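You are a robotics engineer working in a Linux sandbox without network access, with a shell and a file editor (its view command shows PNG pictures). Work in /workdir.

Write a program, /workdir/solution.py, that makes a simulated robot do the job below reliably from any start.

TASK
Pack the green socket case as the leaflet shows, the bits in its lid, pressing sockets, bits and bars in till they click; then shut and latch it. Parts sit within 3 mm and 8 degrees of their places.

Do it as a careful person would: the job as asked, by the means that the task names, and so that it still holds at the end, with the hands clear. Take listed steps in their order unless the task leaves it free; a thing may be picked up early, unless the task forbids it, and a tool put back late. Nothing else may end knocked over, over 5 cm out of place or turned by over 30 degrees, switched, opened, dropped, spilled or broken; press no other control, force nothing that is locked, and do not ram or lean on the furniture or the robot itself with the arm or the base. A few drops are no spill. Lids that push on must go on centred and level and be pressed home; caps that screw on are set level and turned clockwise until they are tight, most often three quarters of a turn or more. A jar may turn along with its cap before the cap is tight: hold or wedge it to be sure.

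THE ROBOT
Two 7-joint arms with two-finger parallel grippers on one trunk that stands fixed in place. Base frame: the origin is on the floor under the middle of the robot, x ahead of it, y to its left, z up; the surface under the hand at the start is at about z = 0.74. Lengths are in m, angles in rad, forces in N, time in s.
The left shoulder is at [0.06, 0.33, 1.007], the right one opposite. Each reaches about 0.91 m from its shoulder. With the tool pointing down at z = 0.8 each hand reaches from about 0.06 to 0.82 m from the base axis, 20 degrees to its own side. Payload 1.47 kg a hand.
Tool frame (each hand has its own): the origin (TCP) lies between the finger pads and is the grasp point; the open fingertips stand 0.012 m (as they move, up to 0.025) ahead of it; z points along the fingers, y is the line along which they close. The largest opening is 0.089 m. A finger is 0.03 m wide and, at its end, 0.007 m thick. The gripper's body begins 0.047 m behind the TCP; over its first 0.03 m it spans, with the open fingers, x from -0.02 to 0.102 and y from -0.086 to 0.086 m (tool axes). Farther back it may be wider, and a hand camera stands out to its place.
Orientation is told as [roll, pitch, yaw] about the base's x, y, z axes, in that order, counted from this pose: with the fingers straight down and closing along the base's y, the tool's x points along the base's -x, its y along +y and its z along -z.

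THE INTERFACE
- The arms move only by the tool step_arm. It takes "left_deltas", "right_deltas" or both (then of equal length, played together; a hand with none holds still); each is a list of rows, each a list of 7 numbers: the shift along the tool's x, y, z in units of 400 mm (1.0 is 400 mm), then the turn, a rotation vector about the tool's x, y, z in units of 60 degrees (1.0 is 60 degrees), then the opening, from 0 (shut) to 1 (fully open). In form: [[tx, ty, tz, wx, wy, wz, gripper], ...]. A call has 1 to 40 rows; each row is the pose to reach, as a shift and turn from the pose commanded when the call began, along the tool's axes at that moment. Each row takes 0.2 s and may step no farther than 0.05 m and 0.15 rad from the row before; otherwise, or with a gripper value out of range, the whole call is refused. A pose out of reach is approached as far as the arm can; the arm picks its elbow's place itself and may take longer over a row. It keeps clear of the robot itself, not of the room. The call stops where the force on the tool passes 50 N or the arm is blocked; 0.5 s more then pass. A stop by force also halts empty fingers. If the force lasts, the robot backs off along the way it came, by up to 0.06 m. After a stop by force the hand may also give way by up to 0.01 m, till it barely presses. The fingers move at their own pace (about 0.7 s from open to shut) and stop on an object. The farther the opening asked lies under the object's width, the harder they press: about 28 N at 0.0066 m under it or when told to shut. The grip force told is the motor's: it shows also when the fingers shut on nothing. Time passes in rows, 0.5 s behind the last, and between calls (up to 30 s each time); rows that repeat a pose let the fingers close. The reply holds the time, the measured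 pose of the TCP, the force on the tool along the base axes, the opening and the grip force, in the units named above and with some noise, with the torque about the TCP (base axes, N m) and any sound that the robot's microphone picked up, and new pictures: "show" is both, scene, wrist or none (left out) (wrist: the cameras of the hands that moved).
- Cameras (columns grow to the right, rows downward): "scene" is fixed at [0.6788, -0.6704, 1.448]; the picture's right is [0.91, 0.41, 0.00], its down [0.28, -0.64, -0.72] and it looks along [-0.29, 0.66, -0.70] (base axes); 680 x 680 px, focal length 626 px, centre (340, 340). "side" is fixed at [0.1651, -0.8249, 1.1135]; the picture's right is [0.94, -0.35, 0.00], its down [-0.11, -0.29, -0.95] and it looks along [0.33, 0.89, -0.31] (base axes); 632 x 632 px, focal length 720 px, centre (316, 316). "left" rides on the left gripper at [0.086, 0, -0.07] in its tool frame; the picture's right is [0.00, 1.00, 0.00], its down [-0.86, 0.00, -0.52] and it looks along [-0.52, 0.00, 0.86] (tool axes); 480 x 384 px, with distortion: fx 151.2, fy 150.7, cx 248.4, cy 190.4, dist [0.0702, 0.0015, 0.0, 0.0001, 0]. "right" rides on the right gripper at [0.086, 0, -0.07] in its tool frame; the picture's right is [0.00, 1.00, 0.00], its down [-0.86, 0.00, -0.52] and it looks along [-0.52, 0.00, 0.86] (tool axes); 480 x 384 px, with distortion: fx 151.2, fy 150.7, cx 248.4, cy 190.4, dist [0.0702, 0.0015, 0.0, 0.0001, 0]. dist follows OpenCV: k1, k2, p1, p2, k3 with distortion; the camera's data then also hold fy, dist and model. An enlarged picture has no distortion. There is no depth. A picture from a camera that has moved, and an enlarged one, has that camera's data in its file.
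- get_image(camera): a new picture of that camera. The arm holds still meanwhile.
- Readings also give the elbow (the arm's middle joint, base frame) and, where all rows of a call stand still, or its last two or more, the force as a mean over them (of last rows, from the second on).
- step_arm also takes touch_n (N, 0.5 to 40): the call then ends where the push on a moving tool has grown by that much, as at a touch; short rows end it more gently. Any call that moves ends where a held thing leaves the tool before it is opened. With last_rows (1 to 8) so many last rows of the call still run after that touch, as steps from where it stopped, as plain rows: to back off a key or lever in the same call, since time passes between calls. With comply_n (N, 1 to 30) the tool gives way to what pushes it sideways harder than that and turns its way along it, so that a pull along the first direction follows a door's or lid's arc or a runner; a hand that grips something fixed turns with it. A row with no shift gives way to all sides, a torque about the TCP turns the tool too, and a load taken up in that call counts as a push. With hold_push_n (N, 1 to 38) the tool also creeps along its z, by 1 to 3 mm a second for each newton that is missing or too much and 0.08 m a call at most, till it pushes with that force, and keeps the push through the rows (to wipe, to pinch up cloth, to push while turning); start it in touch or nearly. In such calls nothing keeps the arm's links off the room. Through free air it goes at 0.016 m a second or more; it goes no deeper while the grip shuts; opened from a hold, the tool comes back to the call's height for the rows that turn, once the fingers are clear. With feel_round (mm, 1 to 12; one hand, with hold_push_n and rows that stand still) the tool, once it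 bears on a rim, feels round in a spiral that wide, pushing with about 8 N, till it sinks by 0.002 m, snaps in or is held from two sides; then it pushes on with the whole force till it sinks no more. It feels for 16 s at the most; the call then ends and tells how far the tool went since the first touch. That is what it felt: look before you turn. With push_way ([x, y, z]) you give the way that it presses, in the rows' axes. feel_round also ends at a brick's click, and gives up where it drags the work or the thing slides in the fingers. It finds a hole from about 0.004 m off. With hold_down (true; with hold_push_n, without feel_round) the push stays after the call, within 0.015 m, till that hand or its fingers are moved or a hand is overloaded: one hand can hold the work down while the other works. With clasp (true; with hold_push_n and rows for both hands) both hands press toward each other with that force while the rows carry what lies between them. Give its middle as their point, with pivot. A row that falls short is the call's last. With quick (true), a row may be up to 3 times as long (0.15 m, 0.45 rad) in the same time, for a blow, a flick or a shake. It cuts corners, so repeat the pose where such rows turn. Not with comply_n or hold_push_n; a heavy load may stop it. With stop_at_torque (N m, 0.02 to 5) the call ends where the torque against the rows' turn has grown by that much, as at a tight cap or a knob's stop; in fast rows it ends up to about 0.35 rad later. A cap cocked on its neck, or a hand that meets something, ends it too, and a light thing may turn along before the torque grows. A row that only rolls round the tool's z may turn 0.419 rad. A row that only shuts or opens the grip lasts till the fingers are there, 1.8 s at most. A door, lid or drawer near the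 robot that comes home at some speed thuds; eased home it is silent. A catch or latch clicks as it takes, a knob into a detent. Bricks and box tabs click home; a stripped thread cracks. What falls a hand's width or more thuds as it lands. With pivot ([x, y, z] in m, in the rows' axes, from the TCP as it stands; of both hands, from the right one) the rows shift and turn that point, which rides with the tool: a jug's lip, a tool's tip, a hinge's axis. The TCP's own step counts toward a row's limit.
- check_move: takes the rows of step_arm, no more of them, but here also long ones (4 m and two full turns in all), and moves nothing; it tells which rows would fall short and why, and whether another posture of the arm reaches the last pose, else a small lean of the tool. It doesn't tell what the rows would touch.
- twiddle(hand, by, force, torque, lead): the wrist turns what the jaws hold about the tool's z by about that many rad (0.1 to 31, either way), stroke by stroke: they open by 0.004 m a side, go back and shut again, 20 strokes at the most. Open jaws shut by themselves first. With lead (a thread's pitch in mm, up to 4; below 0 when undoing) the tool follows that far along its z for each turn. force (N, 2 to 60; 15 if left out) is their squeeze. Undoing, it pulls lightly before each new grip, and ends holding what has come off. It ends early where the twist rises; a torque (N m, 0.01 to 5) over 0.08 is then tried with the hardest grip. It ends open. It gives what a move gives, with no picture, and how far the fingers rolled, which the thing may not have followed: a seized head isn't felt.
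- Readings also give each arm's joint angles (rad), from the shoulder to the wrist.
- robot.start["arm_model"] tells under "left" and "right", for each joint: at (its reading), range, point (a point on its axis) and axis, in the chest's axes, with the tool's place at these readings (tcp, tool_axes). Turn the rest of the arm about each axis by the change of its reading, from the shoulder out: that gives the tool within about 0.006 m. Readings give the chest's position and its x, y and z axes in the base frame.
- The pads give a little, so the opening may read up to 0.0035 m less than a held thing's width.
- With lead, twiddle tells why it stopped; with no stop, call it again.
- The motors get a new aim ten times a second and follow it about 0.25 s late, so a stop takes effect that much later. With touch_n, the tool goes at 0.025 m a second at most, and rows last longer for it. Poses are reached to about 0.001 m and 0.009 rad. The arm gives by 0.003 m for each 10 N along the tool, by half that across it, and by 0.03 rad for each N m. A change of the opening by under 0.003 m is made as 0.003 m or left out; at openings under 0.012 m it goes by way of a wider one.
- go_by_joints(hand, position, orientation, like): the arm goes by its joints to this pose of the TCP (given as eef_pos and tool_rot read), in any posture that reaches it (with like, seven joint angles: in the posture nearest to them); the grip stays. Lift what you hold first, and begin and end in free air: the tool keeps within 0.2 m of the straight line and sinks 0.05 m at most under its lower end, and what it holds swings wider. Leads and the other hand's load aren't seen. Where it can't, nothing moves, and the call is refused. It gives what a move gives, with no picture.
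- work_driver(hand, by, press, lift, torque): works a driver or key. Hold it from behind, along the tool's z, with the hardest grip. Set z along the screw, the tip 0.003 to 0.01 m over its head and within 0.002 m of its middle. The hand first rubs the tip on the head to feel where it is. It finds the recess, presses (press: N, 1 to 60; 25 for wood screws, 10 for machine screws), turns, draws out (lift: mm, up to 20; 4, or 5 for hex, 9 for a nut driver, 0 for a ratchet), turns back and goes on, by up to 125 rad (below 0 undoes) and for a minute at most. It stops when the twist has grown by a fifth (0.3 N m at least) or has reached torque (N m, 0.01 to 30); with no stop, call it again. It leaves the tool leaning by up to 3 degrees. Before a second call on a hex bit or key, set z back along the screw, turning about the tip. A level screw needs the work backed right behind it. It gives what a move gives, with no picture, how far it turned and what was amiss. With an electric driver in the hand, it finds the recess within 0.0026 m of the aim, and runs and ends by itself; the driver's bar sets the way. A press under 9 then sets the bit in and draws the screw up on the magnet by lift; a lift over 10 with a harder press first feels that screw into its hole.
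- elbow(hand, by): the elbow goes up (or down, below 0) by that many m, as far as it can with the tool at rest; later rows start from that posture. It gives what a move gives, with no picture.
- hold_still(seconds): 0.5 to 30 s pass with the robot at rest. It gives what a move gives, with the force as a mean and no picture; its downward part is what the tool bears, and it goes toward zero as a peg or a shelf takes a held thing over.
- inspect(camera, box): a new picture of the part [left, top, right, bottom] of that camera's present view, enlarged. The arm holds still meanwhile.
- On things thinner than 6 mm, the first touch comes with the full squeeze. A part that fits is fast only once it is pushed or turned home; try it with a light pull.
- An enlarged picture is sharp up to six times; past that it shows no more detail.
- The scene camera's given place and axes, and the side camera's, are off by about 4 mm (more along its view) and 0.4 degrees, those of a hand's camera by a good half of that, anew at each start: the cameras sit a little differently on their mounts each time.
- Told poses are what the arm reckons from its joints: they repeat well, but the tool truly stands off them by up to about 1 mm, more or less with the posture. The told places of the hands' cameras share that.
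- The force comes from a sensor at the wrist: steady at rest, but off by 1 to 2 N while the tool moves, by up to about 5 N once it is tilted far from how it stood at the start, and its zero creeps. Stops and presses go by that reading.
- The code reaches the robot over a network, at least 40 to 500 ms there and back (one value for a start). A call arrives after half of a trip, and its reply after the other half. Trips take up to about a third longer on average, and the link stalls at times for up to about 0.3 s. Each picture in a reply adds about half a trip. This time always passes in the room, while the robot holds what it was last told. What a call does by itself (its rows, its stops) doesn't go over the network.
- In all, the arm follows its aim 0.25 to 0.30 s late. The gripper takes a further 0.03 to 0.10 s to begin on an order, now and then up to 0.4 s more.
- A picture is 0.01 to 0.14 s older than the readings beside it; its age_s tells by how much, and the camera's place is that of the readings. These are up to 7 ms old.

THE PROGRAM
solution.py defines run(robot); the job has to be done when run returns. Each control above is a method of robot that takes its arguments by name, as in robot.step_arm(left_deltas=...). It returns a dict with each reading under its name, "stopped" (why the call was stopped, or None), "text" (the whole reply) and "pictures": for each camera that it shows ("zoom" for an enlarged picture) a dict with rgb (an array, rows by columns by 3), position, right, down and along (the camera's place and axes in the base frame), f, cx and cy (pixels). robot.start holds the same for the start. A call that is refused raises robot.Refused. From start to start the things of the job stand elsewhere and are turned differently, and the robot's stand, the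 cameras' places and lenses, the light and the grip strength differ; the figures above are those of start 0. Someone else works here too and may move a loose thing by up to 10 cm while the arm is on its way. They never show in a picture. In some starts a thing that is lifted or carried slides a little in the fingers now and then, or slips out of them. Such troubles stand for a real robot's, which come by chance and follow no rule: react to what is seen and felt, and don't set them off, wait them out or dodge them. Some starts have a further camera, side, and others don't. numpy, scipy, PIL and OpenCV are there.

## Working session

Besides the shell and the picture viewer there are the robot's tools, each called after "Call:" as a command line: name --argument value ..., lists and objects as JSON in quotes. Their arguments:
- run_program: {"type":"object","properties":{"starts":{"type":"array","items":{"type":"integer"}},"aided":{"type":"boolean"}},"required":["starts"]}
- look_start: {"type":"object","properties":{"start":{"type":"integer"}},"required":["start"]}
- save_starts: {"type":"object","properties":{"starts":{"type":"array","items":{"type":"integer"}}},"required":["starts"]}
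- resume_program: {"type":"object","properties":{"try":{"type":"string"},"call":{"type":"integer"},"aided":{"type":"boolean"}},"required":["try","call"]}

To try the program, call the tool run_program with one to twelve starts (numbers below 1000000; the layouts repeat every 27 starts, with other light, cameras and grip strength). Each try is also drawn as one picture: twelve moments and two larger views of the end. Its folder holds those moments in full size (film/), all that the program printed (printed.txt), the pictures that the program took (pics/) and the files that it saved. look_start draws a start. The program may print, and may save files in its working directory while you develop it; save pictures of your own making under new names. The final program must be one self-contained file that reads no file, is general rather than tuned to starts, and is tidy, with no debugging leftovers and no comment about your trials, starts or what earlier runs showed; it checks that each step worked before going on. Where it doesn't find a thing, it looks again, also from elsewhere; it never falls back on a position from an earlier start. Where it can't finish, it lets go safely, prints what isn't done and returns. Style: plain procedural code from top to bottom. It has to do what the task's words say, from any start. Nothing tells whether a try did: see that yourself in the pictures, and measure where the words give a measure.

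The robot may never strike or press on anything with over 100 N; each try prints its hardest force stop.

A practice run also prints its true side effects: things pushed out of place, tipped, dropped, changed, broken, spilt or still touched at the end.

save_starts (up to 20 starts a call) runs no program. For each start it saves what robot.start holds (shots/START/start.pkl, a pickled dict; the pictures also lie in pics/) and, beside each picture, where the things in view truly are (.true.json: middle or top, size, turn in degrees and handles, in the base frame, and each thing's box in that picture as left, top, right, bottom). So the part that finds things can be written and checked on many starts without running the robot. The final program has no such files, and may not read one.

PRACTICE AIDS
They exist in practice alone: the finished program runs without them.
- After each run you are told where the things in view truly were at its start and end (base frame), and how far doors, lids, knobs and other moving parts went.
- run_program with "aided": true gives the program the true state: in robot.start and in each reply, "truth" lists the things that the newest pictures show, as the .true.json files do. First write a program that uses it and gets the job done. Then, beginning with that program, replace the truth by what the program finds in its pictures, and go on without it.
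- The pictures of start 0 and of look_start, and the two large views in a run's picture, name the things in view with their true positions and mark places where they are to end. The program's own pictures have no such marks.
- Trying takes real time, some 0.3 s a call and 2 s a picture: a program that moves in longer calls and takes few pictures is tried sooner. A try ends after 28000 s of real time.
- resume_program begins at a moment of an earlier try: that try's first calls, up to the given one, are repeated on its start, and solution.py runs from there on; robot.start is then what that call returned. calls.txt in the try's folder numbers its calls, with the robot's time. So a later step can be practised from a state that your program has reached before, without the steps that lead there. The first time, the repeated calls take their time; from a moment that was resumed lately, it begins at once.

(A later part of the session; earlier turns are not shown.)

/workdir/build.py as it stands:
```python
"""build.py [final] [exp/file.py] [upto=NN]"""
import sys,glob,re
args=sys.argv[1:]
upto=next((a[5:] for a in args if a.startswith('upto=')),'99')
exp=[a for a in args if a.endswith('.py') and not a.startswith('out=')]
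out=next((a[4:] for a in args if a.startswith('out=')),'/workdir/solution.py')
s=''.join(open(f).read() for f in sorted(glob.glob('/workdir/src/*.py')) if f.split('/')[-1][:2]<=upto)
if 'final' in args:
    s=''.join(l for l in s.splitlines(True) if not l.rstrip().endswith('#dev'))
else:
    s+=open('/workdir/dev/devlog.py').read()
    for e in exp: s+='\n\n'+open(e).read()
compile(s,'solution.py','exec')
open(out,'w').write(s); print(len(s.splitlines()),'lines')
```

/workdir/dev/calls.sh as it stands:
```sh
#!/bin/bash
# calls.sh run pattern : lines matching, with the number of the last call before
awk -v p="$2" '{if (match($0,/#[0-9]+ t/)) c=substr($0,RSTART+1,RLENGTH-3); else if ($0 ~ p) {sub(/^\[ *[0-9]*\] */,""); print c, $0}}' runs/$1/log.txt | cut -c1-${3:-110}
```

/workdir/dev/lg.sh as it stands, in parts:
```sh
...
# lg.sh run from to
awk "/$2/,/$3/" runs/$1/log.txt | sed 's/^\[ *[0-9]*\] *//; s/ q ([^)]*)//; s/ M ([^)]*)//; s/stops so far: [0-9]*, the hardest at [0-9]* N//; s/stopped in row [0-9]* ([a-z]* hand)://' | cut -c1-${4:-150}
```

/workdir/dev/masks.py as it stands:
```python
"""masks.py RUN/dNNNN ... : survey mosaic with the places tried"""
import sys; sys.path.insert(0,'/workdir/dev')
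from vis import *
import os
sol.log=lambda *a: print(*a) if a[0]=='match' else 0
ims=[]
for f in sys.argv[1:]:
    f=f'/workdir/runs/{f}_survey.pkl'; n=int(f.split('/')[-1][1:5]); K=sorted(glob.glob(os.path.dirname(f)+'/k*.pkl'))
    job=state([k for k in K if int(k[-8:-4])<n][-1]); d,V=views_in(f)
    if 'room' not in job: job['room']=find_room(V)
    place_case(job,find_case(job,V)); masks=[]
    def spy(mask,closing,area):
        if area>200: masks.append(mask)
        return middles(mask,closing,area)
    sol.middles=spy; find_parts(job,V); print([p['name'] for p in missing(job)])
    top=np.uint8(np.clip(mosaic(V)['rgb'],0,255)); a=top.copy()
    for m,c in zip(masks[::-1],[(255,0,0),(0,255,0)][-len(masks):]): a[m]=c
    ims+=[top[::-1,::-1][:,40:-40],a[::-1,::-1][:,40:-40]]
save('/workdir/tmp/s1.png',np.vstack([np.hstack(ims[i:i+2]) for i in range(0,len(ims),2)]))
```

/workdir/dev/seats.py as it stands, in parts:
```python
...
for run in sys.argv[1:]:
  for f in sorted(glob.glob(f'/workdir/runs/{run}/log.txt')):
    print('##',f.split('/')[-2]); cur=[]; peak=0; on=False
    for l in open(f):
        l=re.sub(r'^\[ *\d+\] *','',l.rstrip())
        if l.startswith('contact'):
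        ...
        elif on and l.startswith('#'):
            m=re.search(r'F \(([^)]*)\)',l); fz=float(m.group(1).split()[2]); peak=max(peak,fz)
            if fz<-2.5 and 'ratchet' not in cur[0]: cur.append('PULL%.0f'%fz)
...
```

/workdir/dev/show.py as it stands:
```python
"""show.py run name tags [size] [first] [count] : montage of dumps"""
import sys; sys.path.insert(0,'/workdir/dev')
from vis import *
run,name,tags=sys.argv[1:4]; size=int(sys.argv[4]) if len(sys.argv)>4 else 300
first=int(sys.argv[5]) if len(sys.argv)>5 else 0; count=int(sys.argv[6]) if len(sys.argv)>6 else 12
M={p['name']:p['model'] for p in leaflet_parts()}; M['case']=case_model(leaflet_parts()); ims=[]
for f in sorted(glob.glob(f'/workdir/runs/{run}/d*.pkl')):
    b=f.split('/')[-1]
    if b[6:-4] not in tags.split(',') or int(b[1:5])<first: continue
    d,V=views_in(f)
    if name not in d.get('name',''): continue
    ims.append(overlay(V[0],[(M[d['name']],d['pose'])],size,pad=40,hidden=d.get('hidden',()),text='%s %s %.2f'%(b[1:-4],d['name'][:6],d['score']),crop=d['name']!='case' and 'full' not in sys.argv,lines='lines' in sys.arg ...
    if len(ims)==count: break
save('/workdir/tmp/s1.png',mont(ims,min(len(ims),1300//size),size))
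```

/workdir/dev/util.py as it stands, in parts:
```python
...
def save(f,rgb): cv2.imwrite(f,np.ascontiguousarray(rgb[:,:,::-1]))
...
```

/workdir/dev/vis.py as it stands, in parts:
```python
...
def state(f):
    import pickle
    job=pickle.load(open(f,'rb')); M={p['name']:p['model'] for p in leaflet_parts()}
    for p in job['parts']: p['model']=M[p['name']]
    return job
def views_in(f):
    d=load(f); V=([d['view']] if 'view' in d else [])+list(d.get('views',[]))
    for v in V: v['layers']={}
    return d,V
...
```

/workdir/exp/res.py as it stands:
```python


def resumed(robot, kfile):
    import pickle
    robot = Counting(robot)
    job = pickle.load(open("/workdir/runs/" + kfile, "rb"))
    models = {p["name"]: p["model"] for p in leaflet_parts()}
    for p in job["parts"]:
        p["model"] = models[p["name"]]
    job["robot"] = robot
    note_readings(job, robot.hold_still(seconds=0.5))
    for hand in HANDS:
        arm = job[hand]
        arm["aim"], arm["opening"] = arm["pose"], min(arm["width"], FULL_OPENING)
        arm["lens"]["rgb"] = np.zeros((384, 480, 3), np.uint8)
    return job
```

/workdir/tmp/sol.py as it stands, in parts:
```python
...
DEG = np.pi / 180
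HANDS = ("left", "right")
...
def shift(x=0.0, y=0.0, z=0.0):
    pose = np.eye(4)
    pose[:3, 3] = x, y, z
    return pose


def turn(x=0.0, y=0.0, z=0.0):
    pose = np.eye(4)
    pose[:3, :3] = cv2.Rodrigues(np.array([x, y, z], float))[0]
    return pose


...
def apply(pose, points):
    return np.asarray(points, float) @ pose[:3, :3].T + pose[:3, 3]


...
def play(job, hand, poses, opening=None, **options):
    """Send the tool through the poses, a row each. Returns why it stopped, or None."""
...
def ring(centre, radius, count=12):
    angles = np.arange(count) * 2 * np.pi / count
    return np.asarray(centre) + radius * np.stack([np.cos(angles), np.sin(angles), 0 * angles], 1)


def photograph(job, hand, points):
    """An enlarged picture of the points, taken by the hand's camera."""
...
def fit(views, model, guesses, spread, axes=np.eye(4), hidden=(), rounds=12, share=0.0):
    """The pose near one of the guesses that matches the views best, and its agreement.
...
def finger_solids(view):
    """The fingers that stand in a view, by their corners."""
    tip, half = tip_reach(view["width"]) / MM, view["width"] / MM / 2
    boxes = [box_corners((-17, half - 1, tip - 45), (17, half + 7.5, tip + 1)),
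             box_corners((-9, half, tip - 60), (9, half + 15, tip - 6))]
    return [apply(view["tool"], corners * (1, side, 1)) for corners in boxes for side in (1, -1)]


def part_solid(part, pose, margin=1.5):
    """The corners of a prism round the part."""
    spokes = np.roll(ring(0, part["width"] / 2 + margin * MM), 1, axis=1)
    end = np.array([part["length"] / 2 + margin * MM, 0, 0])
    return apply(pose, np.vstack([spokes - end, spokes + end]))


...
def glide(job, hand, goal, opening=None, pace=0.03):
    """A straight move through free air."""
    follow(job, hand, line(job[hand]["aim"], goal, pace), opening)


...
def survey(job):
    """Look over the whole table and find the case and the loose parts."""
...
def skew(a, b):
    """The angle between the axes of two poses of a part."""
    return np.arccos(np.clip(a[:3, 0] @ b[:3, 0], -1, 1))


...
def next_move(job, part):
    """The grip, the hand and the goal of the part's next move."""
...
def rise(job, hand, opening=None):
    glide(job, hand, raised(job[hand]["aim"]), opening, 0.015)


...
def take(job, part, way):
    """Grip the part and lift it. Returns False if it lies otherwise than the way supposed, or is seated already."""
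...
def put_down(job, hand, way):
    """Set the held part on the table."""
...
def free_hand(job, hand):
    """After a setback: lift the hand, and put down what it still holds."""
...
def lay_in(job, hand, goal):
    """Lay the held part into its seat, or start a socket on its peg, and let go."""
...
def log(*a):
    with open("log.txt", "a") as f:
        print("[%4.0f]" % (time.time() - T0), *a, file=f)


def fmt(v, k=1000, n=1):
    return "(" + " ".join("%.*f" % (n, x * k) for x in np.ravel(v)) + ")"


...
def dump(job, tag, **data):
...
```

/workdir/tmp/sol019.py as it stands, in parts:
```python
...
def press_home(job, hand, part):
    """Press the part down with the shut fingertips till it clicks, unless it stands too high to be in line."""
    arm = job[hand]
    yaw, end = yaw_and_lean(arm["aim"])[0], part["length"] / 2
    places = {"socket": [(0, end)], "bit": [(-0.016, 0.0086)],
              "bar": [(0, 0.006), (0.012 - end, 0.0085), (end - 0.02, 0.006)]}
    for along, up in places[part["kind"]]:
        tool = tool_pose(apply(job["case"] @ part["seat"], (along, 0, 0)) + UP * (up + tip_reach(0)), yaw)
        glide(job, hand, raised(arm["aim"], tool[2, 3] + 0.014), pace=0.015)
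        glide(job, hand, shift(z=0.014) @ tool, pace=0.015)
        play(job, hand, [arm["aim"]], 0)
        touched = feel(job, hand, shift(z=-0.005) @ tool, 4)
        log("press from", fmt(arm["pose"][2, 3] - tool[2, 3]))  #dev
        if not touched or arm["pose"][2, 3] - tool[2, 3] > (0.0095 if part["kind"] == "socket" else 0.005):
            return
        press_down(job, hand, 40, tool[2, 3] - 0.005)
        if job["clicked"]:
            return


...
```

View /workdir/tmp/s1.png

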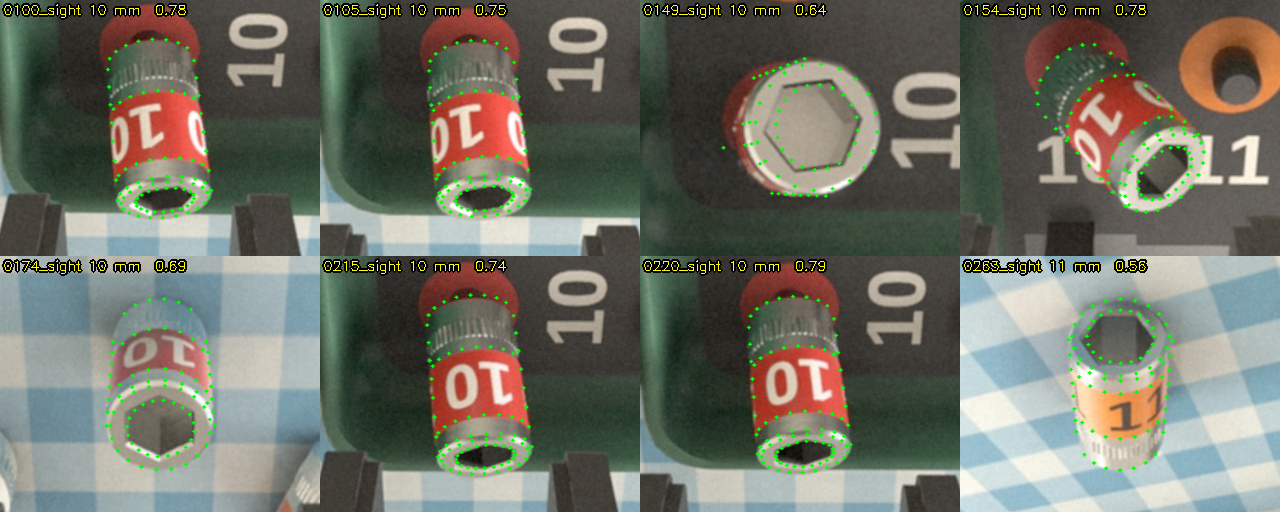

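```bash
cd /workdir && cat > dev/socks.py <<'E'
"""socks.py RUNGLOB: per socket seating: size contact/onpeg/top heights, shift at release, snap force"""
import sys,re,glob
import numpy as np
for run in sys.argv[1:]:
  for f in sorted(glob.glob(f'/workdir/runs/{run}/log.txt')):
    out=[]; cur=None
    for l in open(f):
        l=re.sub(r'^\[ *\d+\] *','',l.rstrip()); nums=lambda s:[float(x) for x in re.search(r'\(([^)]*)\)',s).group(1).split()]
        if l.startswith('contact') and 'socket' in l: cur=dict(n=l.split()[1],c=nums(l)[2],peak=0,rel=None,p=None)
        elif cur and l.startswith('#'):
            F=nums(l[l.index(' F '):]); p=np.array(nums(l)); cur['peak']=max(cur['peak'],F[2])
            if ' g0 ' in l and cur['rel'] is None and cur['p'] is not None: cur['rel']=p-cur['p']
            cur['p']=p
            if 'heard' in l and 'snap' in l: cur['snap']=cur['peak']
        elif cur and l.startswith('on peg'): cur['on']=nums(l)[2]
        elif cur and l.startswith(('top at','press from')): cur['top']=nums(l)[0]
        elif cur and l.startswith(('=====','!!!!!')):
            out.append('%s:%.1f/%.1f%s %s'%(cur['n'],cur.get('on',0),cur.get('top',0),'' if cur['rel'] is None else ' d%.1f'%cur['rel'][1],'@%.0f'%cur['snap'] if 'snap' in cur else 'FAIL')); cur=None
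    print(f.split('/')[-2][-3:],' | '.join(out))
E
python3 dev/socks.py "019*" "024*"
```

```text
135 10:4.7/5.6 d-0.3 @14 | 11:4.3/5.6 d-0.2 @13 | 12:5.1/6.1 d0.0 @17 | 13:5.9/6.5 d0.1 @23 | 14:4.6/5.3 d0.0 @20 | 15:6.4/7.0 d-0.1 @20 | 17:4.5/4.9 d-0.2 @13 | 19:4.7/5.6 d0.4 @18
136 10:5.9/7.5 d0.0 FAIL | 10:6.3/8.0 d0.5 @26 | 11:5.7/6.4 d0.0 @24 | 12:5.6/6.2 d0.3 @22 | 13:5.9/6.4 d0.5 @22 | 15:5.7/6.4 d0.3 @20 | 17:4.6/4.9 d0.6 @17 | 19:4.4/4.7 d0.0 @17 | 14:4.8/5.5 d0.1 @19
138 10:5.9/6.3 d0.1 @25 | 11:6.5/7.7 d0.0 @28 | 12:6.0/6.3 d-0.1 @18 | 13:5.6/5.9 d0.0 @18 | 14:5.6/6.2 d0.1 @21 | 15:5.6/5.8 d0.0 @20 | 17:6.8/6.9 d0.3 @22 | 19:6.8/6.8 d0.6 @24
139 10:5.1/6.7 d0.1 @19 | 11:4.0/5.5 d-0.1 @15 | 12:4.9/6.1 d0.3 @23 | 13:4.6/5.7 d-0.2 @14 | 14:3.7/5.5 d-0.2 @15 | 15:4.2/5.3 d-0.1 @18 | 17:5.8/6.7 d0.4 @26 | 19:3.8/4.9 d-0.1 @14
141 10:4.7/5.1 d-0.1 @14 | 11:4.4/5.5 d0.3 @14 | 12:6.9/7.6 d0.2 @25 | 13:4.9/5.4 d0.2 @17 | 14:5.0/6.4 d0.3 @19 | 15:4.0/4.8 d-0.3 @13 | 17:4.5/4.9 d0.1 @15 | 19:4.7/5.3 d0.0 @12
145 10:6.9/6.2 d-0.3 @22 | 11:5.1/5.3 d0.1 @15 | 12:6.0/6.4 d0.1 @27 | 13:5.4/5.1 d-0.1 @16 | 14:4.9/5.1 d-0.3 @16 | 15:6.1/6.1 d-0.1 @22 | 17:6.1/6.2 d-0.2 @17 | 19:5.5/5.9 d0.0 @19
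146 10:5.6/6.4 d0.0 @20 | 11:5.6/6.6 d-0.1 @20 | 12:6.5/7.8 d0.9 @24 | 13:6.8/7.1 d0.9 @24 | 14:5.4/6.3 d0.1 @21 | 15:4.3/4.7 d1.0 @12 | 17:6.6/6.9 d1.1 @24 | 19:5.8/6.3 d0.3 @21
153 10:6.7/6.8 d0.1 @22 | 11:5.0/5.5 d0.4 @18 | 12:6.8/6.6 d0.6 @29 | 13:4.9/5.0 d0.0 @16 | 14:4.0/4.5 d-0.1 @14 | 15:6.1/6.3 d1.4 @22 | 17:6.1/6.7 d-0.1 @23 | 19:6.4/7.0 d1.1 @21
142 10:4.4/4.9 d0.0 @16 | 11:4.2/4.6 d0.0 @15 | 12:5.8/6.3 d0.0 @23 | 13:4.9/5.1 d0.1 @17 | 14:5.0/6.1 d0.9 @18 | 15:6.0/5.7 d-0.1 @19 | 17:5.6/5.5 d0.7 @18 | 19:7.0/6.6 d0.6 @26
143 10:4.9/4.5 d-0.1 @21 | 11:7.5/7.2 d0.2 @28 | 12:6.6/6.2 d0.1 @29 | 13:4.6/4.6 d0.0 @15 | 14:6.0/6.6 d0.0 @26 | 15:6.3/6.0 d-0.1 @22 | 17:6.6/6.3 d0.1 @25 | 19:4.5/4.6 d0.1 @15
144 10:5.5/7.4 d-0.4 @27 | 11:4.6/4.8 d0.2 @18 | 12:5.8/5.8 d0.1 @21 | 13:7.0/6.6 d0.4 @22 | 14:5.1/7.1 d0.1 @25 | 15:6.7/6.8 d0.5 @27 | 17:6.0/9.2 d0.1 FAIL | 17:6.1/9.1 d-0.1 FAIL | 17:6.0/6.5 d0.0 @25 | 19:5.8/6.3 d0.4 @25
147 10:6.0/6.2 d0.0 @20 | 11:4.8/5.0 d0.0 @13 | 12:6.6/6.6 d0.1 @23 | 13:6.3/6.4 d0.1 @27 | 14:6.3/6.4 d0.5 @29 | 15:5.9/6.5 d0.3 @29 | 17:4.4/4.5 d1.0 @17 | 19:6.3/6.5 d0.1 @24
148 10:5.6/7.4 d0.0 FAIL | 10:5.8/8.4 d0.0 FAIL | 11:4.7/5.3 d0.1 @15 | 12:5.8/7.7 d0.0 FAIL | 12:5.6/7.1 d0.1 @23 | 13:4.8/5.0 d0.7 @17 | 14:6.5/5.5 d-0.2 @20 | 15:4.7/5.0 d-0.3 @15 | 17:6.8/7.0 d0.8 @21 | 19:5.4/6.4 d0.1 @25 | 10:6.1/7.1 d0.0 @21
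149 10:5.7/5.9 d0.1 @22 | 11:5.7/7.4 d0.0 @26 | 12:6.5/6.8 d0.0 @23 | 13:6.1/6.9 d0.5 @23 | 14:4.2/4.7 d-0.4 @14 | 15:6.6/7.3 d0.1 @28 | 17:5.5/5.7 d0.2 @19 | 19:5.5/5.8 d-0.1 @19
150 10:6.3/6.0 d-0.6 @19 | 11:5.8/5.9 d0.0 @22 | 12:5.7/5.7 d0.0 @22 | 13:5.0/4.5 d0.1 @17 | 14:6.0/6.2 d0.3 @22 | 15:6.6/6.4 d0.0 @22 | 17:6.3/6.2 d-0.2 @24 | 19:5.9/5.9 d0.1 @26
151 10:5.6/5.4 d0.1 @19 | 11:4.8/5.0 d-0.4 @16 | 12:5.7/5.3 d0.0 @18 | 13:4.6/4.4 d0.0 @15 | 14:5.9/6.6 d0.0 @23 | 15:4.9/4.7 d0.2 @16 | 17:6.2/6.1 d0.6 @21 | 19:6.2/6.2 d0.1 @24
152 10:7.1/7.1 d0.1 @30 | 11:5.8/5.6 d0.1 @22 | 12:7.0/6.9 d0.1 @27 | 13:6.9/6.5 d0.7 @23 | 14:3.7/4.0 d-0.5 @14 | 15:7.3/8.4 d0.3 FAIL | 15:4.8/8.0 d0.1 FAIL | 15:6.7/6.2 d0.0 @23 | 17:6.8/6.1 d0.6 @24 | 19:6.6/5.7 d0.0 @20
154 10:6.9/7.5 d1.1 FAIL | 10:4.3/7.4 d0.2 FAIL | 10:6.8/7.2 d0.0 FAIL | 10:4.5/7.0 d-0.2 FAIL | 11:0.0/0.0 FAIL | 11:5.2/5.5 d0.3 @23 | 12:4.7/4.3 d-0.2 @16 | 13:6.5/8.0 d0.1 FAIL | 13:5.1/7.3 d-0.8 FAIL | 14:0.0/0.0 FAIL | 14:0.0/0.0 FAIL | 14:0.0/0.0 FAIL | 14:0.0/0.0 FAIL | 14:0.0/0.0 FAIL | 15:6.2/6.0 d0.1 @24 | 17:6.7/5.7 d-0.1 @22 | 19:4.9/4.2 d0.0 @19 | 10:6.3/6.9 d-0.1 @25 | 14:0.0/0.0 FAIL | 14:0.0/0.0 FAIL | 14:0.0/0.0 FAIL | 14:0.0/0.0 FAIL | 14:0.0/0.0 FAIL | 14:0.0/0.0 FAIL | 14:0.0/0.0 FAIL | 14:0.0/0.0 FAIL | 14:0.0/0.0 FAIL | 14:0.0/0.0 FAIL
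```

```bash
cd /workdir && cat > exp/tip1.py <<'E'


def tilt_now(job, hand, part, tag):
    seat = job["case"] @ part["seat"]
    view = photograph(job, hand, part_solid(part, seat, 22))
    base = shift(z=0.006) @ seat
    guesses = [shift(*apply(base, (-0.015, 0, 0))) @ turn(*a) @ shift(*-apply(base, (-0.015, 0, 0))) @ base for r in (0, 0.25, 0.5) for a in ring(0, r, 8)]
    pose, score = fit([view], part["model"], guesses, (1, 1, 1, 4, 4, 0), hidden=finger_solids(view), rounds=16)
    dump(job, "sight", view=view, views=[], name=part["name"], pose=pose, score=score)
    log("TILT", tag, fmt((pose - seat)[:3, 3]), "%.1f deg %.2f" % (skew(pose, seat) / DEG, score))
    return pose


def run(robot):
    job = resumed(robot, "024_start154/k0053.pkl")
    part = job["parts"][0]
    for n in range(8):
        try:
            while True:
                way = next_move(job, part)
                if take(job, part, way):
                    break
            hand = way["hand"]
            arm = job[hand]
            if way["rest"] is not None:
                put_down(job, hand, way)
                continue
            lay_in(job, hand, way["goal"])
            tilt_now(job, hand, part, "released")
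            glide(job, hand, shift(z=0.017) @ arm["aim"], pace=0.015)
            tilt_now(job, hand, part, "risen")
            play(job, hand, [arm["aim"]], 0)
            part["pose"] = tilt_now(job, hand, part, "shut")
            rise(job, hand)
        except Setback as e:
            log("!!!!!", e)
            for hand in HANDS:
                free_hand(job, hand)
            if part["pose"] is None:
                survey(job)
E
python3 build.py exp/res.py exp/tip1.py; ls runs/024_start154/k00*; sed -n 50,56p runs/024_start154/calls.txt | cut -c1-100
```

```text
2068 lines
runs/024_start154/k0000.pkl
runs/024_start154/k0053.pkl
runs/024_start154/k0095.pkl
50 87.1 s step_arm
51 90.7 s step_arm
52 92.0 s step_arm
53 94.0 s step_arm
54 95.5 s step_arm
55 98.4 s go_by_joints
56 99.6 s step_arm
```

Call:
resume_program --try "024_start154" --call 53

```text
start 154: the program ran to its end; ended at 409 s after 235 calls; force stops 0; side effects: none; picture: runs/025_start154/film.png
truly, at the start (base frame, m): green socket case middle [0.429, -0.014, 0.753], turned -90.0 degrees; large ratchet middle [0.596, -0.372, 0.753], turned -94.0 degrees; ten millimetre socket middle [0.572, 0.158, 0.748], turned 160.0 degrees; eleven millimetre socket middle [0.407, 0.198, 0.749], turned 70.0 degrees; twelve millimetre socket middle [0.466, 0.24, 0.749], turned -29.0 degrees; thirteen millimetre socket middle [0.324, 0.269, 0.75], turned 177.0 degrees; fourteen millimetre socket middle [0.686, 0.241, 0.75], turned 19.0 degrees; fifteen millimetre socket middle [0.57, 0.34, 0.751], turned 61.0 degrees; seventeen millimetre socket middle [0.585, 0.205, 0.752], turned 72.0 degrees; nineteen millimetre socket middle [0.48, 0.191, 0.755], turned -123.0 degrees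; red bit socket middle [0.524, -0.391, 0.749], turned 84.0 degrees; orange bit socket middle [0.58, -0.188, 0.749], turned 89.0 degrees; yellow bit socket middle [0.338, -0.206, 0.749], turned 128.0 degrees; green bit socket middle [0.502, -0.26, 0.749], turned -9.0 degrees; blue bit socket middle [0.431, -0.457, 0.749], turned -135.0 degrees; purple bit socket middle [0.329, -0.446, 0.749], turned 72.0 degrees
truly, at the end (base frame, m): green socket case middle [0.429, -0.013, 0.753], turned -90.0 degrees; large ratchet middle [0.596, -0.372, 0.753], turned -94.0 degrees; ten millimetre socket middle [0.477, 0.099, 0.768], turned 10.0 degrees; eleven millimetre socket middle [0.407, 0.198, 0.749], turned 70.0 degrees; twelve millimetre socket middle [0.466, 0.24, 0.749], turned -29.0 degrees; thirteen millimetre socket middle [0.324, 0.269, 0.75], turned 177.0 degrees; fourteen millimetre socket middle [0.686, 0.241, 0.75], turned 19.0 degrees; fifteen millimetre socket middle [0.57, 0.34, 0.751], turned 61.0 degrees; seventeen millimetre socket middle [0.585, 0.205, 0.752], turned 72.0 degrees; nineteen millimetre socket middle [0.48, 0.191, 0.755], turned -123.0 degrees; red bit socket middle [0.524, -0.391, 0.749], turned 84.0 degrees; orange bit socket middle [0.58, -0.188, 0.749], turned 89.0 degrees; yellow bit socket middle [0.338, -0.206, 0.749], turned 128.0 degrees; green bit socket middle [0.502, -0.26, 0.749], turned -9.0 degrees; blue bit socket middle [0.431, -0.457, 0.749], turned -135.0 degrees; purple bit socket middle [0.329, -0.446, 0.749], turned 72.0 degrees
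```

```bash
cd /workdir && bash dev/calls.sh 025_start154 "TILT|on peg|contact|!!!!" 90; timeout 200 python3 dev/show.py 025_start154 "10 mm" sight,held 215 0 18
```

```text
19 contact 10 mm socket (0.3 -0.1 8.3)
23 on peg (-0.1 0.1 6.9) 1.1 deg
26 TILT released (-0.9 7.8 5.0) 27.8 deg 0.77
28 TILT risen (-1.1 8.2 4.4) 27.9 deg 0.75
30 TILT shut (-1.0 6.1 7.8) 24.7 deg 0.66
42 !!!!! the 10 mm socket has slid in the fingers
67 contact 10 mm socket (-0.3 -0.1 7.9)
71 on peg (0.2 0.1 6.4) 0.8 deg
74 TILT released (-0.3 1.4 6.2) 3.3 deg 0.76
76 TILT risen (-0.4 0.3 7.0) 3.0 deg 0.80
78 TILT shut (-0.4 0.2 6.7) 1.5 deg 0.79
97 contact 10 mm socket (-0.3 -0.1 7.4)
101 on peg (0.2 0.2 5.3) 0.6 deg
104 TILT released (0.2 -0.2 6.9) 0.6 deg 0.76
106 TILT risen (-0.1 -0.3 6.5) 0.6 deg 0.78
108 TILT shut (-0.0 -0.5 6.5) 1.4 deg 0.76
129 contact 10 mm socket (0.5 -0.2 8.0)
133 on peg (0.1 -0.6 6.6) 0.4 deg
136 TILT released (-1.2 0.2 6.9) 4.0 deg 0.70
138 TILT risen (-1.2 -1.0 8.0) 4.5 deg 0.75
140 TILT shut (-1.5 0.4 5.3) 4.8 deg 0.70
160 contact 10 mm socket (0.0 -0.1 7.3)
164 on peg (-0.0 0.4 5.7) 0.1 deg
167 TILT released (-0.3 0.1 7.1) 0.4 deg 0.76
169 TILT risen (-0.1 0.2 6.4) 2.2 deg 0.78
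171 TILT shut (-0.1 0.6 5.8) 2.6 deg 0.70
190 contact 10 mm socket (0.2 0.4 7.5)
194 on peg (0.7 0.5 6.2) 1.3 deg
197 TILT released (-1.0 1.8 7.0) 7.8 deg 0.71
199 TILT risen (-0.7 1.2 8.2) 7.6 deg 0.73
201 TILT shut (-0.7 1.5 7.8) 7.9 deg 0.76
222 contact 10 mm socket (0.1 -0.0 7.2)
226 on peg (-0.1 0.4 5.5) 0.6 deg
229 TILT released (-1.2 1.7 7.4) 8.3 deg 0.77
231 TILT risen (-1.2 1.2 8.3) 9.1 deg 0.80
233 TILT shut (-1.5 1.3 8.2) 5.0 deg 0.71
```

View /workdir/tmp/s1.png

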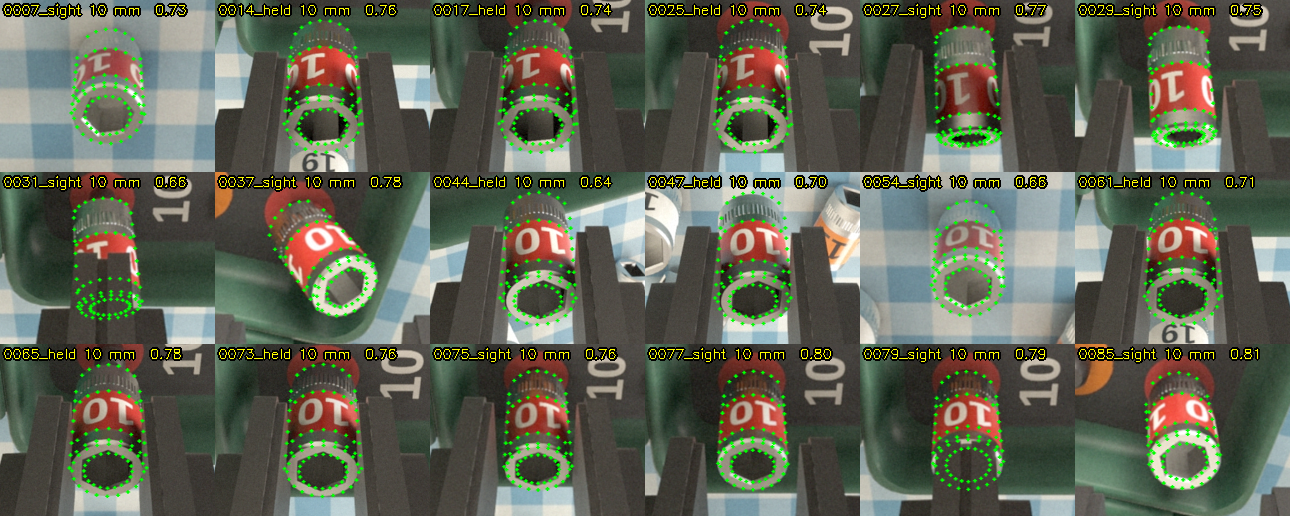

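```bash
cd /workdir && bash dev/calls.sh 024_start154 "13 mm|14 mm|survey|!!!!|on peg|top at" 150 | awk '$1>=660' | head -42; echo ...; bash dev/calls.sh 024_start154 "blue bit|left the tool" 130 | grep -v match | tail -24
```

```text
665 ===== 13 mm socket clicked False
665 !!!!! the 13 mm socket has not gone home
667 --- move 13 mm socket left (0 0) cost 1.6 seat
672 sight 13 mm socket (-1.0 -8.7 1.6) 26.7 deg 0.67
672 --- move 13 mm socket left (0 0) cost 1.7 seat
677 sight 13 mm socket (4.9 4.7 -2.9) 13.4 deg 0.64
677 --- move 13 mm socket left (0 0) cost 2.8 seat
682 sight 13 mm socket (-3.5 -4.9 4.3) 10.1 deg 0.71
682 --- move 13 mm socket left (0 0) cost 1.5 seat
687 sight 13 mm socket (0.2 -0.0 -0.3) 0.5 deg 0.71
692 !!!!! the fingers did not close on the 13 mm socket
694 --- move 13 mm socket right (0 0) cost 1.5 seat
703 sight 13 mm socket (11.6 -9.6 -6.9) 73.4 deg 0.46
703 !!!!! the 13 mm socket is not where it was
705 --- move 14 mm socket left (0 0) cost 6.6 (520.0 272.0 750.2)
710 sight 14 mm socket (2.6 0.0 0.0) 0.4 deg 0.75
716 held 14 mm socket (-3.4 0.0 3.8) 1.1 deg 0.69
721 --- move 14 mm socket left (-0 55) cost 3.3 (520.0 272.0 755.0)
724 sight 14 mm socket (-1.7 -2.2 0.0) 0.1 deg 0.71
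730 held 14 mm socket (-2.7 -0.1 4.0) 5.4 deg 0.65
735 --- move 14 mm socket left (0 0) cost 0.0 seat
738 sight 14 mm socket (-1.4 -0.6 0.0) 0.0 deg 0.77
744 held 14 mm socket (0.5 0.1 0.5) 0.2 deg 0.66
748 held 14 mm socket (-0.4 -0.1 0.4) 0.3 deg 0.68
755 contact 14 mm socket (-0.0 -4.8 14.9)
760 contact 14 mm socket (-0.8 -1.5 14.5)
765 contact 14 mm socket (-0.7 -1.2 14.2)
770 contact 14 mm socket (0.1 0.0 14.4)
771 held 14 mm socket (-4.6 0.1 0.8) 12.1 deg 0.72
775 held 14 mm socket (-0.0 -0.0 -0.2) 0.5 deg 0.69
779 contact 14 mm socket (0.5 0.9 13.5)
781 contact 14 mm socket (0.1 0.6 13.2)
782 held 14 mm socket (-0.1 0.0 0.1) 0.1 deg 0.72
786 held 14 mm socket (-0.2 0.0 -0.0) 0.4 deg 0.69
790 contact 14 mm socket (-0.4 0.3 12.8)
791 !!!!! the 14 mm socket does not go into its seat
793 held 14 mm socket (0.1 0.1 -0.2) 0.7 deg 0.71
799 --- move 14 mm socket left (0 0) cost 0.0 seat
800 sight 14 mm socket (-1.1 -3.9 0.0) 0.0 deg 0.75
808 held 14 mm socket (0.1 0.3 0.3) 0.7 deg 0.67
811 held 14 mm socket (-0.2 0.1 0.3) 0.1 deg 0.64
815 contact 14 mm socket (0.6 -0.6 17.0)
...
282 !!!!! the left hand was stopped: stopped in row 6 (left hand): the held thing left the tool; the commanded pose is now the mea
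531 !!!!! the right hand was stopped: stopped in row 15 (right hand): the held thing left the tool; the commanded pose is now the 
1339 --- move blue bit right (0 0) cost 0.4 seat
1342 sight blue bit (-0.9 0.1 0.0) 0.2 deg 0.65
1347 !!!!! the right hand was stopped: stopped in row 5 (right hand): the held thing left the tool; the commanded pose is now the 
1383 --- move blue bit right (0 0) cost 0.3 seat
1392 sight blue bit (-0.2 -0.4 0.0) 1.2 deg 0.70
1398 !!!!! the right hand was stopped: stopped in row 10 (right hand): the held thing left the tool; the commanded pose is now the
1434 --- move blue bit right (0 0) cost 0.2 seat
1443 sight blue bit (0.2 -0.5 0.0) 0.3 deg 0.68
1449 held blue bit (-0.1 -0.2 0.1) 0.4 deg 0.66
1452 held blue bit (0.2 0.2 -0.1) 0.9 deg 0.63
1459 contact blue bit (-0.2 0.6 0.2)
1473 ===== blue bit clicked True
```

```bash
cd /workdir && timeout 200 python3 dev/show.py 024_start154 "blue bit" sight,held 320 1390 4 full; cp tmp/s1.png tmp/s2.png; timeout 200 python3 dev/show.py 024_start154 "13 mm" sight 320 675 4 full; python3 -c "
import cv2,numpy as np
cv2.imwrite('tmp/s1.png',np.vstack([cv2.imread('tmp/s2.png'),cv2.imread('tmp/s1.png')]))"; grep -E "#(68[89]|69[0-3]|145[5-9]|146[0-9]|147[0-3]) t" runs/024_start154/log.txt | sed 's/^\[ *[0-9]*\] *//; s/ q ([^)]*)//;s/ M ([^)]*)//;s/stops so far: [0-9]*//' | cut -c1-150; ls runs/024_start154/film | head -20;  bash dev/calls.sh 024_start154 "13 mm" 170 | awk '$1>=800' | head -12
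```

```text
#688 t1042 l n2 (476.4 -3.9 808.3) (0 0 1) err (-1.1 0.5 -0.2) F (-1.0 1.0 0.2) w 30.8/31.0 g0  
#689 t1043 l n1 (477.4 -3.7 808.7) (0 0 1) err (-0.1 0.7 0.2) F (-1.1 0.9 0.2) w 30.8/31.0 g0  
#690 t1045 l n6 (478.2 -4.9 794.6) (0 -0 0) err (0.7 -0.5 2.1) F (-0.1 0.3 3.6) w 31.3/31.0 g0 {'touch_n': 5} 
#691 t1046 l n1 (476.1 -3.5 790.9) (0 0 0) err (-1.4 0.9 -1.6) F (-1.0 0.9 0.6) w 0.0/0.0 g21  stopped in row 1 (left hand): the held thing left the t
#692 t1048 l n1 (476.0 -3.5 791.0) (0 -0 0) err (-0.1 0.0 0.1) F (-0.9 0.6 0.5) w 30.8/31.0 g0  
#693 t1050 l n3 (476.3 -3.3 835.4) (0 -0 0) err (0.2 0.2 0.4) F (-1.1 0.9 0.7) w 30.8/31.0 g0  
#1455 t2206 r n1 (587.1 -49.7 791.1) (180 0 0) err (-0.8 -0.4 -0.4) F (0.5 0.8 1.2) w 17.3/0.0 g28  , the hardest at 50 N
#1456 t2207 r n1 (588.8 -49.5 791.5) (180 -0 0) err (0.9 -0.2 0.0) F (0.4 0.7 1.3) w 17.3/0.0 g28  , the hardest at 50 N
#1457 t2208 r n1 (588.6 -49.6 791.3) (180 -0 0) err (0.7 -0.3 -0.2) F (0.6 0.8 1.2) w 17.3/0.0 g28  , the hardest at 50 N
#1458 t2209 r n1 (587.2 -48.6 792.1) (180 -0 0) err (-0.7 0.7 0.6) F (0.6 0.7 1.2) w 17.3/0.0 g28  , the hardest at 50 N
#1459 t2212 r n6 (587.7 -48.7 776.7) (180 -0 0) err (-0.2 0.6 2.2) F (0.7 1.0 1.9) w 17.3/0.0 g28 {'touch_n': 3} , the hardest at 50 N | stopped in ro
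#1460 t2214 r n3 (586.7 -49.1 776.5) (180 -0 1) err (1.5 -0.4 -0.2) F (3.1 1.5 1.0) w 17.3/0.0 g28  , the hardest at 50 N
#1461 t2215 r n1 (586.7 -49.0 776.5) (180 -0 0) err (0.0 0.1 0.0) F (1.6 1.1 1.8) w 17.3/0.0 g28  , the hardest at 50 N
#1462 t2216 r n1 (586.7 -49.0 776.4) (180 -0 0) err (0.0 0.1 -0.1) F (0.9 1.0 1.5) w 23.2/23.3 g0  , the hardest at 50 N
#1463 t2218 r n2 (586.3 -49.1 803.5) (180 -0 0) err (-0.4 0.0 -0.4) F (0.4 0.8 1.6) w 23.2/23.3 g0  , the hardest at 50 N
#1464 t2219 r n2 (569.9 -49.8 803.5) (180 0 -0) err (-0.6 -0.6 -0.4) F (0.9 0.8 2.1) w 23.2/23.3 g0  , the hardest at 50 N
#1465 t2220 r n1 (570.2 -49.9 803.3) (180 0 -0) err (-0.3 -0.7 -0.6) F (0.5 0.9 1.5) w 0.0/0.0 g21  , the hardest at 50 N
#1466 t2223 r n7 (571.0 -49.3 789.2) (180 0 -0) err (0.5 -0.1 4.3) F (0.7 0.8 2.3) w 0.0/0.0 g22 {'touch_n': 4} , the hardest at 50 N | stopped in row
#1467 t2224 r n1 (570.7 -49.3 789.1) (180 -0 -0) err (-0.3 0.0 3.9) F (-0.7 -0.4 7.8) w 0.0/0.0 g22  , the hardest at 50 N
#1468 t2225 r n1 (570.7 -49.3 789.0) (180 -0 0) err (1.2 1.0 7.8) F (-2.1 -0.6 13.5) w 0.0/0.0 g22  , the hardest at 50 N
#1469 t2226 r n1 (570.7 -49.3 789.0) (180 -0 0) err (2.1 1.6 10.3) F (-2.0 -1.1 16.1) w 0.0/0.0 g22  , the hardest at 50 N
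#1470 t2228 r n1 (570.7 -49.3 789.0) (180 -0 0) err (3.1 2.3 12.8) F (-2.6 -0.8 20.2) w 0.0/0.0 g22  , the hardest at 50 N
#1471 t2229 r n1 (570.6 -49.3 788.9) (180 -1 0) err (4.0 3.0 15.2) F (-2.3 -0.7 22.5) w 0.0/0.0 g22  heard: snap | , the hardest at 50 N
#1472 t2230 r n1 (570.1 -49.6 789.7) (180 0 -0) err (-0.5 -0.3 0.8) F (1.3 0.5 3.2) w 0.0/0.0 g22  , the hardest at 50 N
#1473 t2232 r n4 (569.7 -49.9 835.1) (180 0 -0) err (-0.9 -0.6 0.1) F (0.5 1.0 1.7) w 0.0/0.0 g21  , the hardest at 50 N
00_0s.png
01_98s.png
02_194s.png
03_371s.png
04_714s.png
05_991s.png
06_1504s.png
07_2055s.png
08_2668s.png
09_3113s.png
10_3633s.png
11_4140s.png
1383 match 13 mm socket ()
1383 match 10 mm socket (0 66 58 0 0) 13 mm socket (0 57 64 0 0) 14 mm socket (49 0 57 0 0) blue bit (64 47 0 55 0) white bit (54 53 0 70 0)
1434 match 13 mm socket ()
1434 match 10 mm socket (0 54 46 57 0 0) 13 mm socket (0 45 52 65 0 0) 14 mm socket (50 46 48 60 0 0) blue bit (63 0 0 47 55 0) white bit (56 0 0 53 71 0)
1595 match 13 mm socket ()
1595 match 10 mm socket (65 0 64 0) 13 mm socket (0 52 58 0) 14 mm socket (57 57 59 0)
1653 match 13 mm socket ()
1653 match 10 mm socket (65 54 53 0) 13 mm socket (64 63 70 0) 14 mm socket (51 59 73 0)
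1704 match 13 mm socket ()
1704 match 10 mm socket (61 47 57 0 0) 13 mm socket (59 52 74 0 0) 14 mm socket (59 49 65 0 0)
1762 match 13 mm socket ()
1762 match 10 mm socket (65 60 69 0) 13 mm socket (0 0 65 0) 14 mm socket (50 65 67 0)
```

View /workdir/tmp/s1.png

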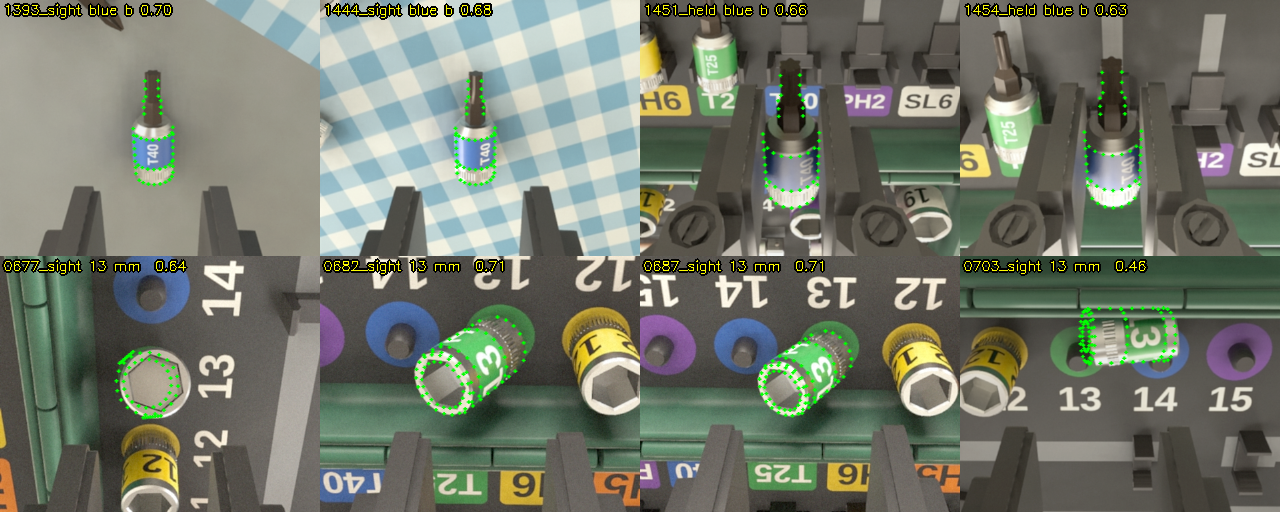

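```bash
cd /workdir && cat > tmp/x.py <<'E'
import sys; sys.path.insert(0,'/workdir/dev')
from vis import *
import os
fs=sorted(glob.glob('/workdir/runs/024_start154/d*_survey.pkl')); print(len(fs),fs[-1])
ims=[]
for f in (fs[9],fs[-1]):
    d,V=views_in(f); job=state(sorted(glob.glob('/workdir/runs/024_start154/k*.pkl'))[-1])
    for v in (V[2],V[15]): ims.append(v['rgb'])
    print(f)
save('/workdir/tmp/s1.png',np.vstack([np.hstack(ims[:2]),np.hstack(ims[2:])]))
E
timeout 200 python3 tmp/x.py; sort runs/024_start154/printed.txt | uniq -c | sort -rn | cut -c1-140
```

```text
17 /workdir/runs/024_start154/d2505_survey.pkl
/workdir/runs/024_start154/d1895_survey.pkl
/workdir/runs/024_start154/d2505_survey.pkl
      9 Setback with the 14 mm socket: the 14 mm socket does not go into its seat
      9 Setback with the 13 mm socket: the 13 mm socket is not where it was
      6 Setback with the 14 mm socket: the 14 mm socket has slid in the fingers
      4 Setback with the 10 mm socket: the fingers met something over the 10 mm socket
      4 Setback with the 10 mm socket: the 10 mm socket has not gone home
      2 Setback with the 13 mm socket: there is no way to take the 13 mm socket
      2 Setback with the 13 mm socket: the 13 mm socket has not gone home
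      1 Setback with the blue bit: the right hand was stopped: stopped in row 5 (right hand): the held thing left the tool; the commanded po
      1 Setback with the blue bit: the right hand was stopped: stopped in row 10 (right hand): the held thing left the tool; the commanded p
      1 Setback with the 13 mm socket: the right hand was stopped: stopped in row 15 (right hand): the held thing left the tool; the command
      1 Setback with the 13 mm socket: the fingers did not close on the 13 mm socket
      1 Setback with the 11 mm socket: the left hand was stopped: stopped in row 6 (left hand): the held thing left the tool; the commanded 
      1 Setback with the 11 mm socket: the 11 mm socket does not go into its seat
      1 Setback with the 10 mm socket: the 10 mm socket has slid in the fingers
      1 Not done: the case is still open, and these are not packed: 13 mm socket, 14 mm socket
```

View /workdir/tmp/s1.png

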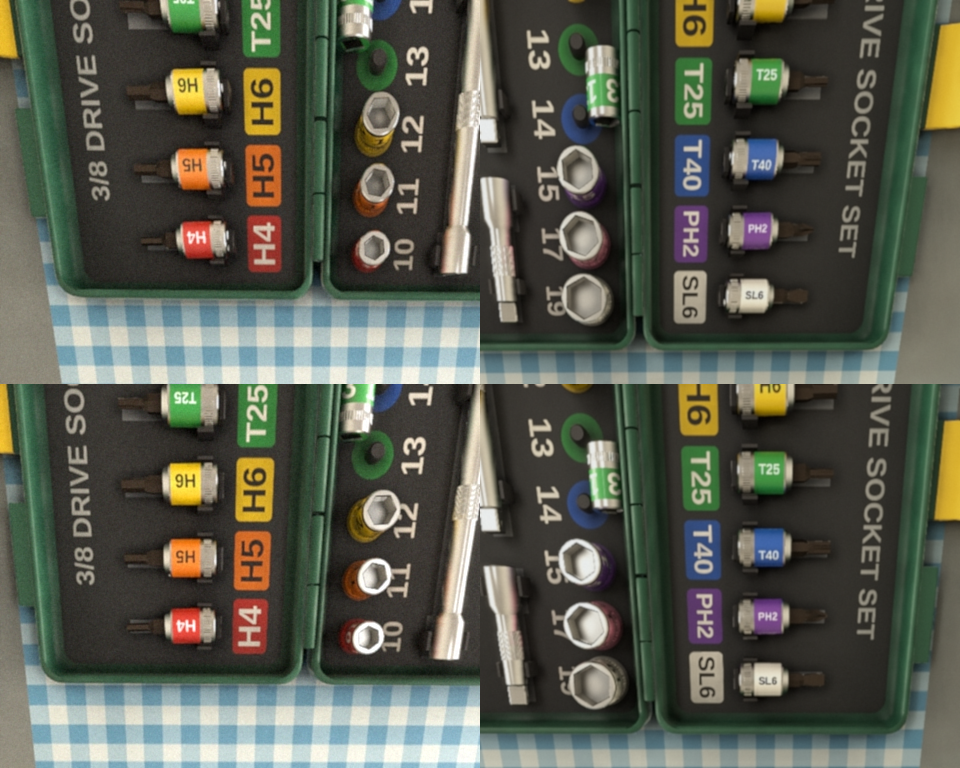

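```bash
cd /workdir && timeout 500 python3 dev/masks.py 024_start154/d1602 | cut -c1-200; cp tmp/s1.png tmp/s2.png;  timeout 200 python3 dev/show.py 024_start154 "socket" sight 215 1595 12 full; python3 -c "
import cv2,numpy as np
a,b=cv2.imread('tmp/s2.png'),cv2.imread('tmp/s1.png')
cv2.imwrite('tmp/s1.png',np.vstack([a,b[:,:a.shape[1]]]))"; bash dev/calls.sh 024_start154 "sight|!!!!" 170 | awk '$1>=1595' | head -22
```

```text
match 10 mm socket ()
match 13 mm socket ()
match 14 mm socket ()
match 10 mm socket (65 0 64 0) 13 mm socket (0 52 58 0) 14 mm socket (57 57 59 0)
[]
1610 sight 10 mm socket (0.4 -3.2 -6.9) 1.4 deg 0.73
1617 sight 10 mm socket (1.0 0.7 1.6) 9.8 deg 0.64
1619 !!!!! the fingers met something over the 10 mm socket
1668 sight 10 mm socket (-0.0 -2.5 -3.9) 1.5 deg 0.73
1670 !!!!! the fingers met something over the 10 mm socket
1719 sight 10 mm socket (-0.6 -2.3 -8.2) 5.4 deg 0.76
1726 sight 10 mm socket (-0.3 1.0 0.3) 1.9 deg 0.76
1728 !!!!! the fingers met something over the 10 mm socket
1777 sight 10 mm socket (1.0 -5.2 -10.9) 3.0 deg 0.72
1786 sight 10 mm socket (-0.1 1.3 1.4) 1.6 deg 0.73
1801 sight 10 mm socket (0.5 -0.8 0.0) 0.3 deg 0.69
1817 sight 10 mm socket (-0.1 0.1 0.0) 0.0 deg 0.71
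1853 sight 13 mm socket (-1.3 -2.4 0.0) 0.0 deg 0.55
1853 !!!!! the 13 mm socket is not where it was
1899 sight 13 mm socket (-2.6 -4.0 0.0) 0.0 deg 0.57
1899 !!!!! the 13 mm socket is not where it was
1949 sight 13 mm socket (-0.9 -20.0 -0.5) 142.7 deg 0.59
1958 sight 13 mm socket (0.2 -4.0 3.7) 144.2 deg 0.66
1967 sight 13 mm socket (1.4 7.9 -4.2) 44.8 deg 0.61
1972 sight 13 mm socket (-5.6 -8.2 -2.0) 41.9 deg 0.51
1972 !!!!! the 13 mm socket is not where it was
2021 sight 13 mm socket (-12.8 12.3 -0.2) 152.1 deg 0.35
```

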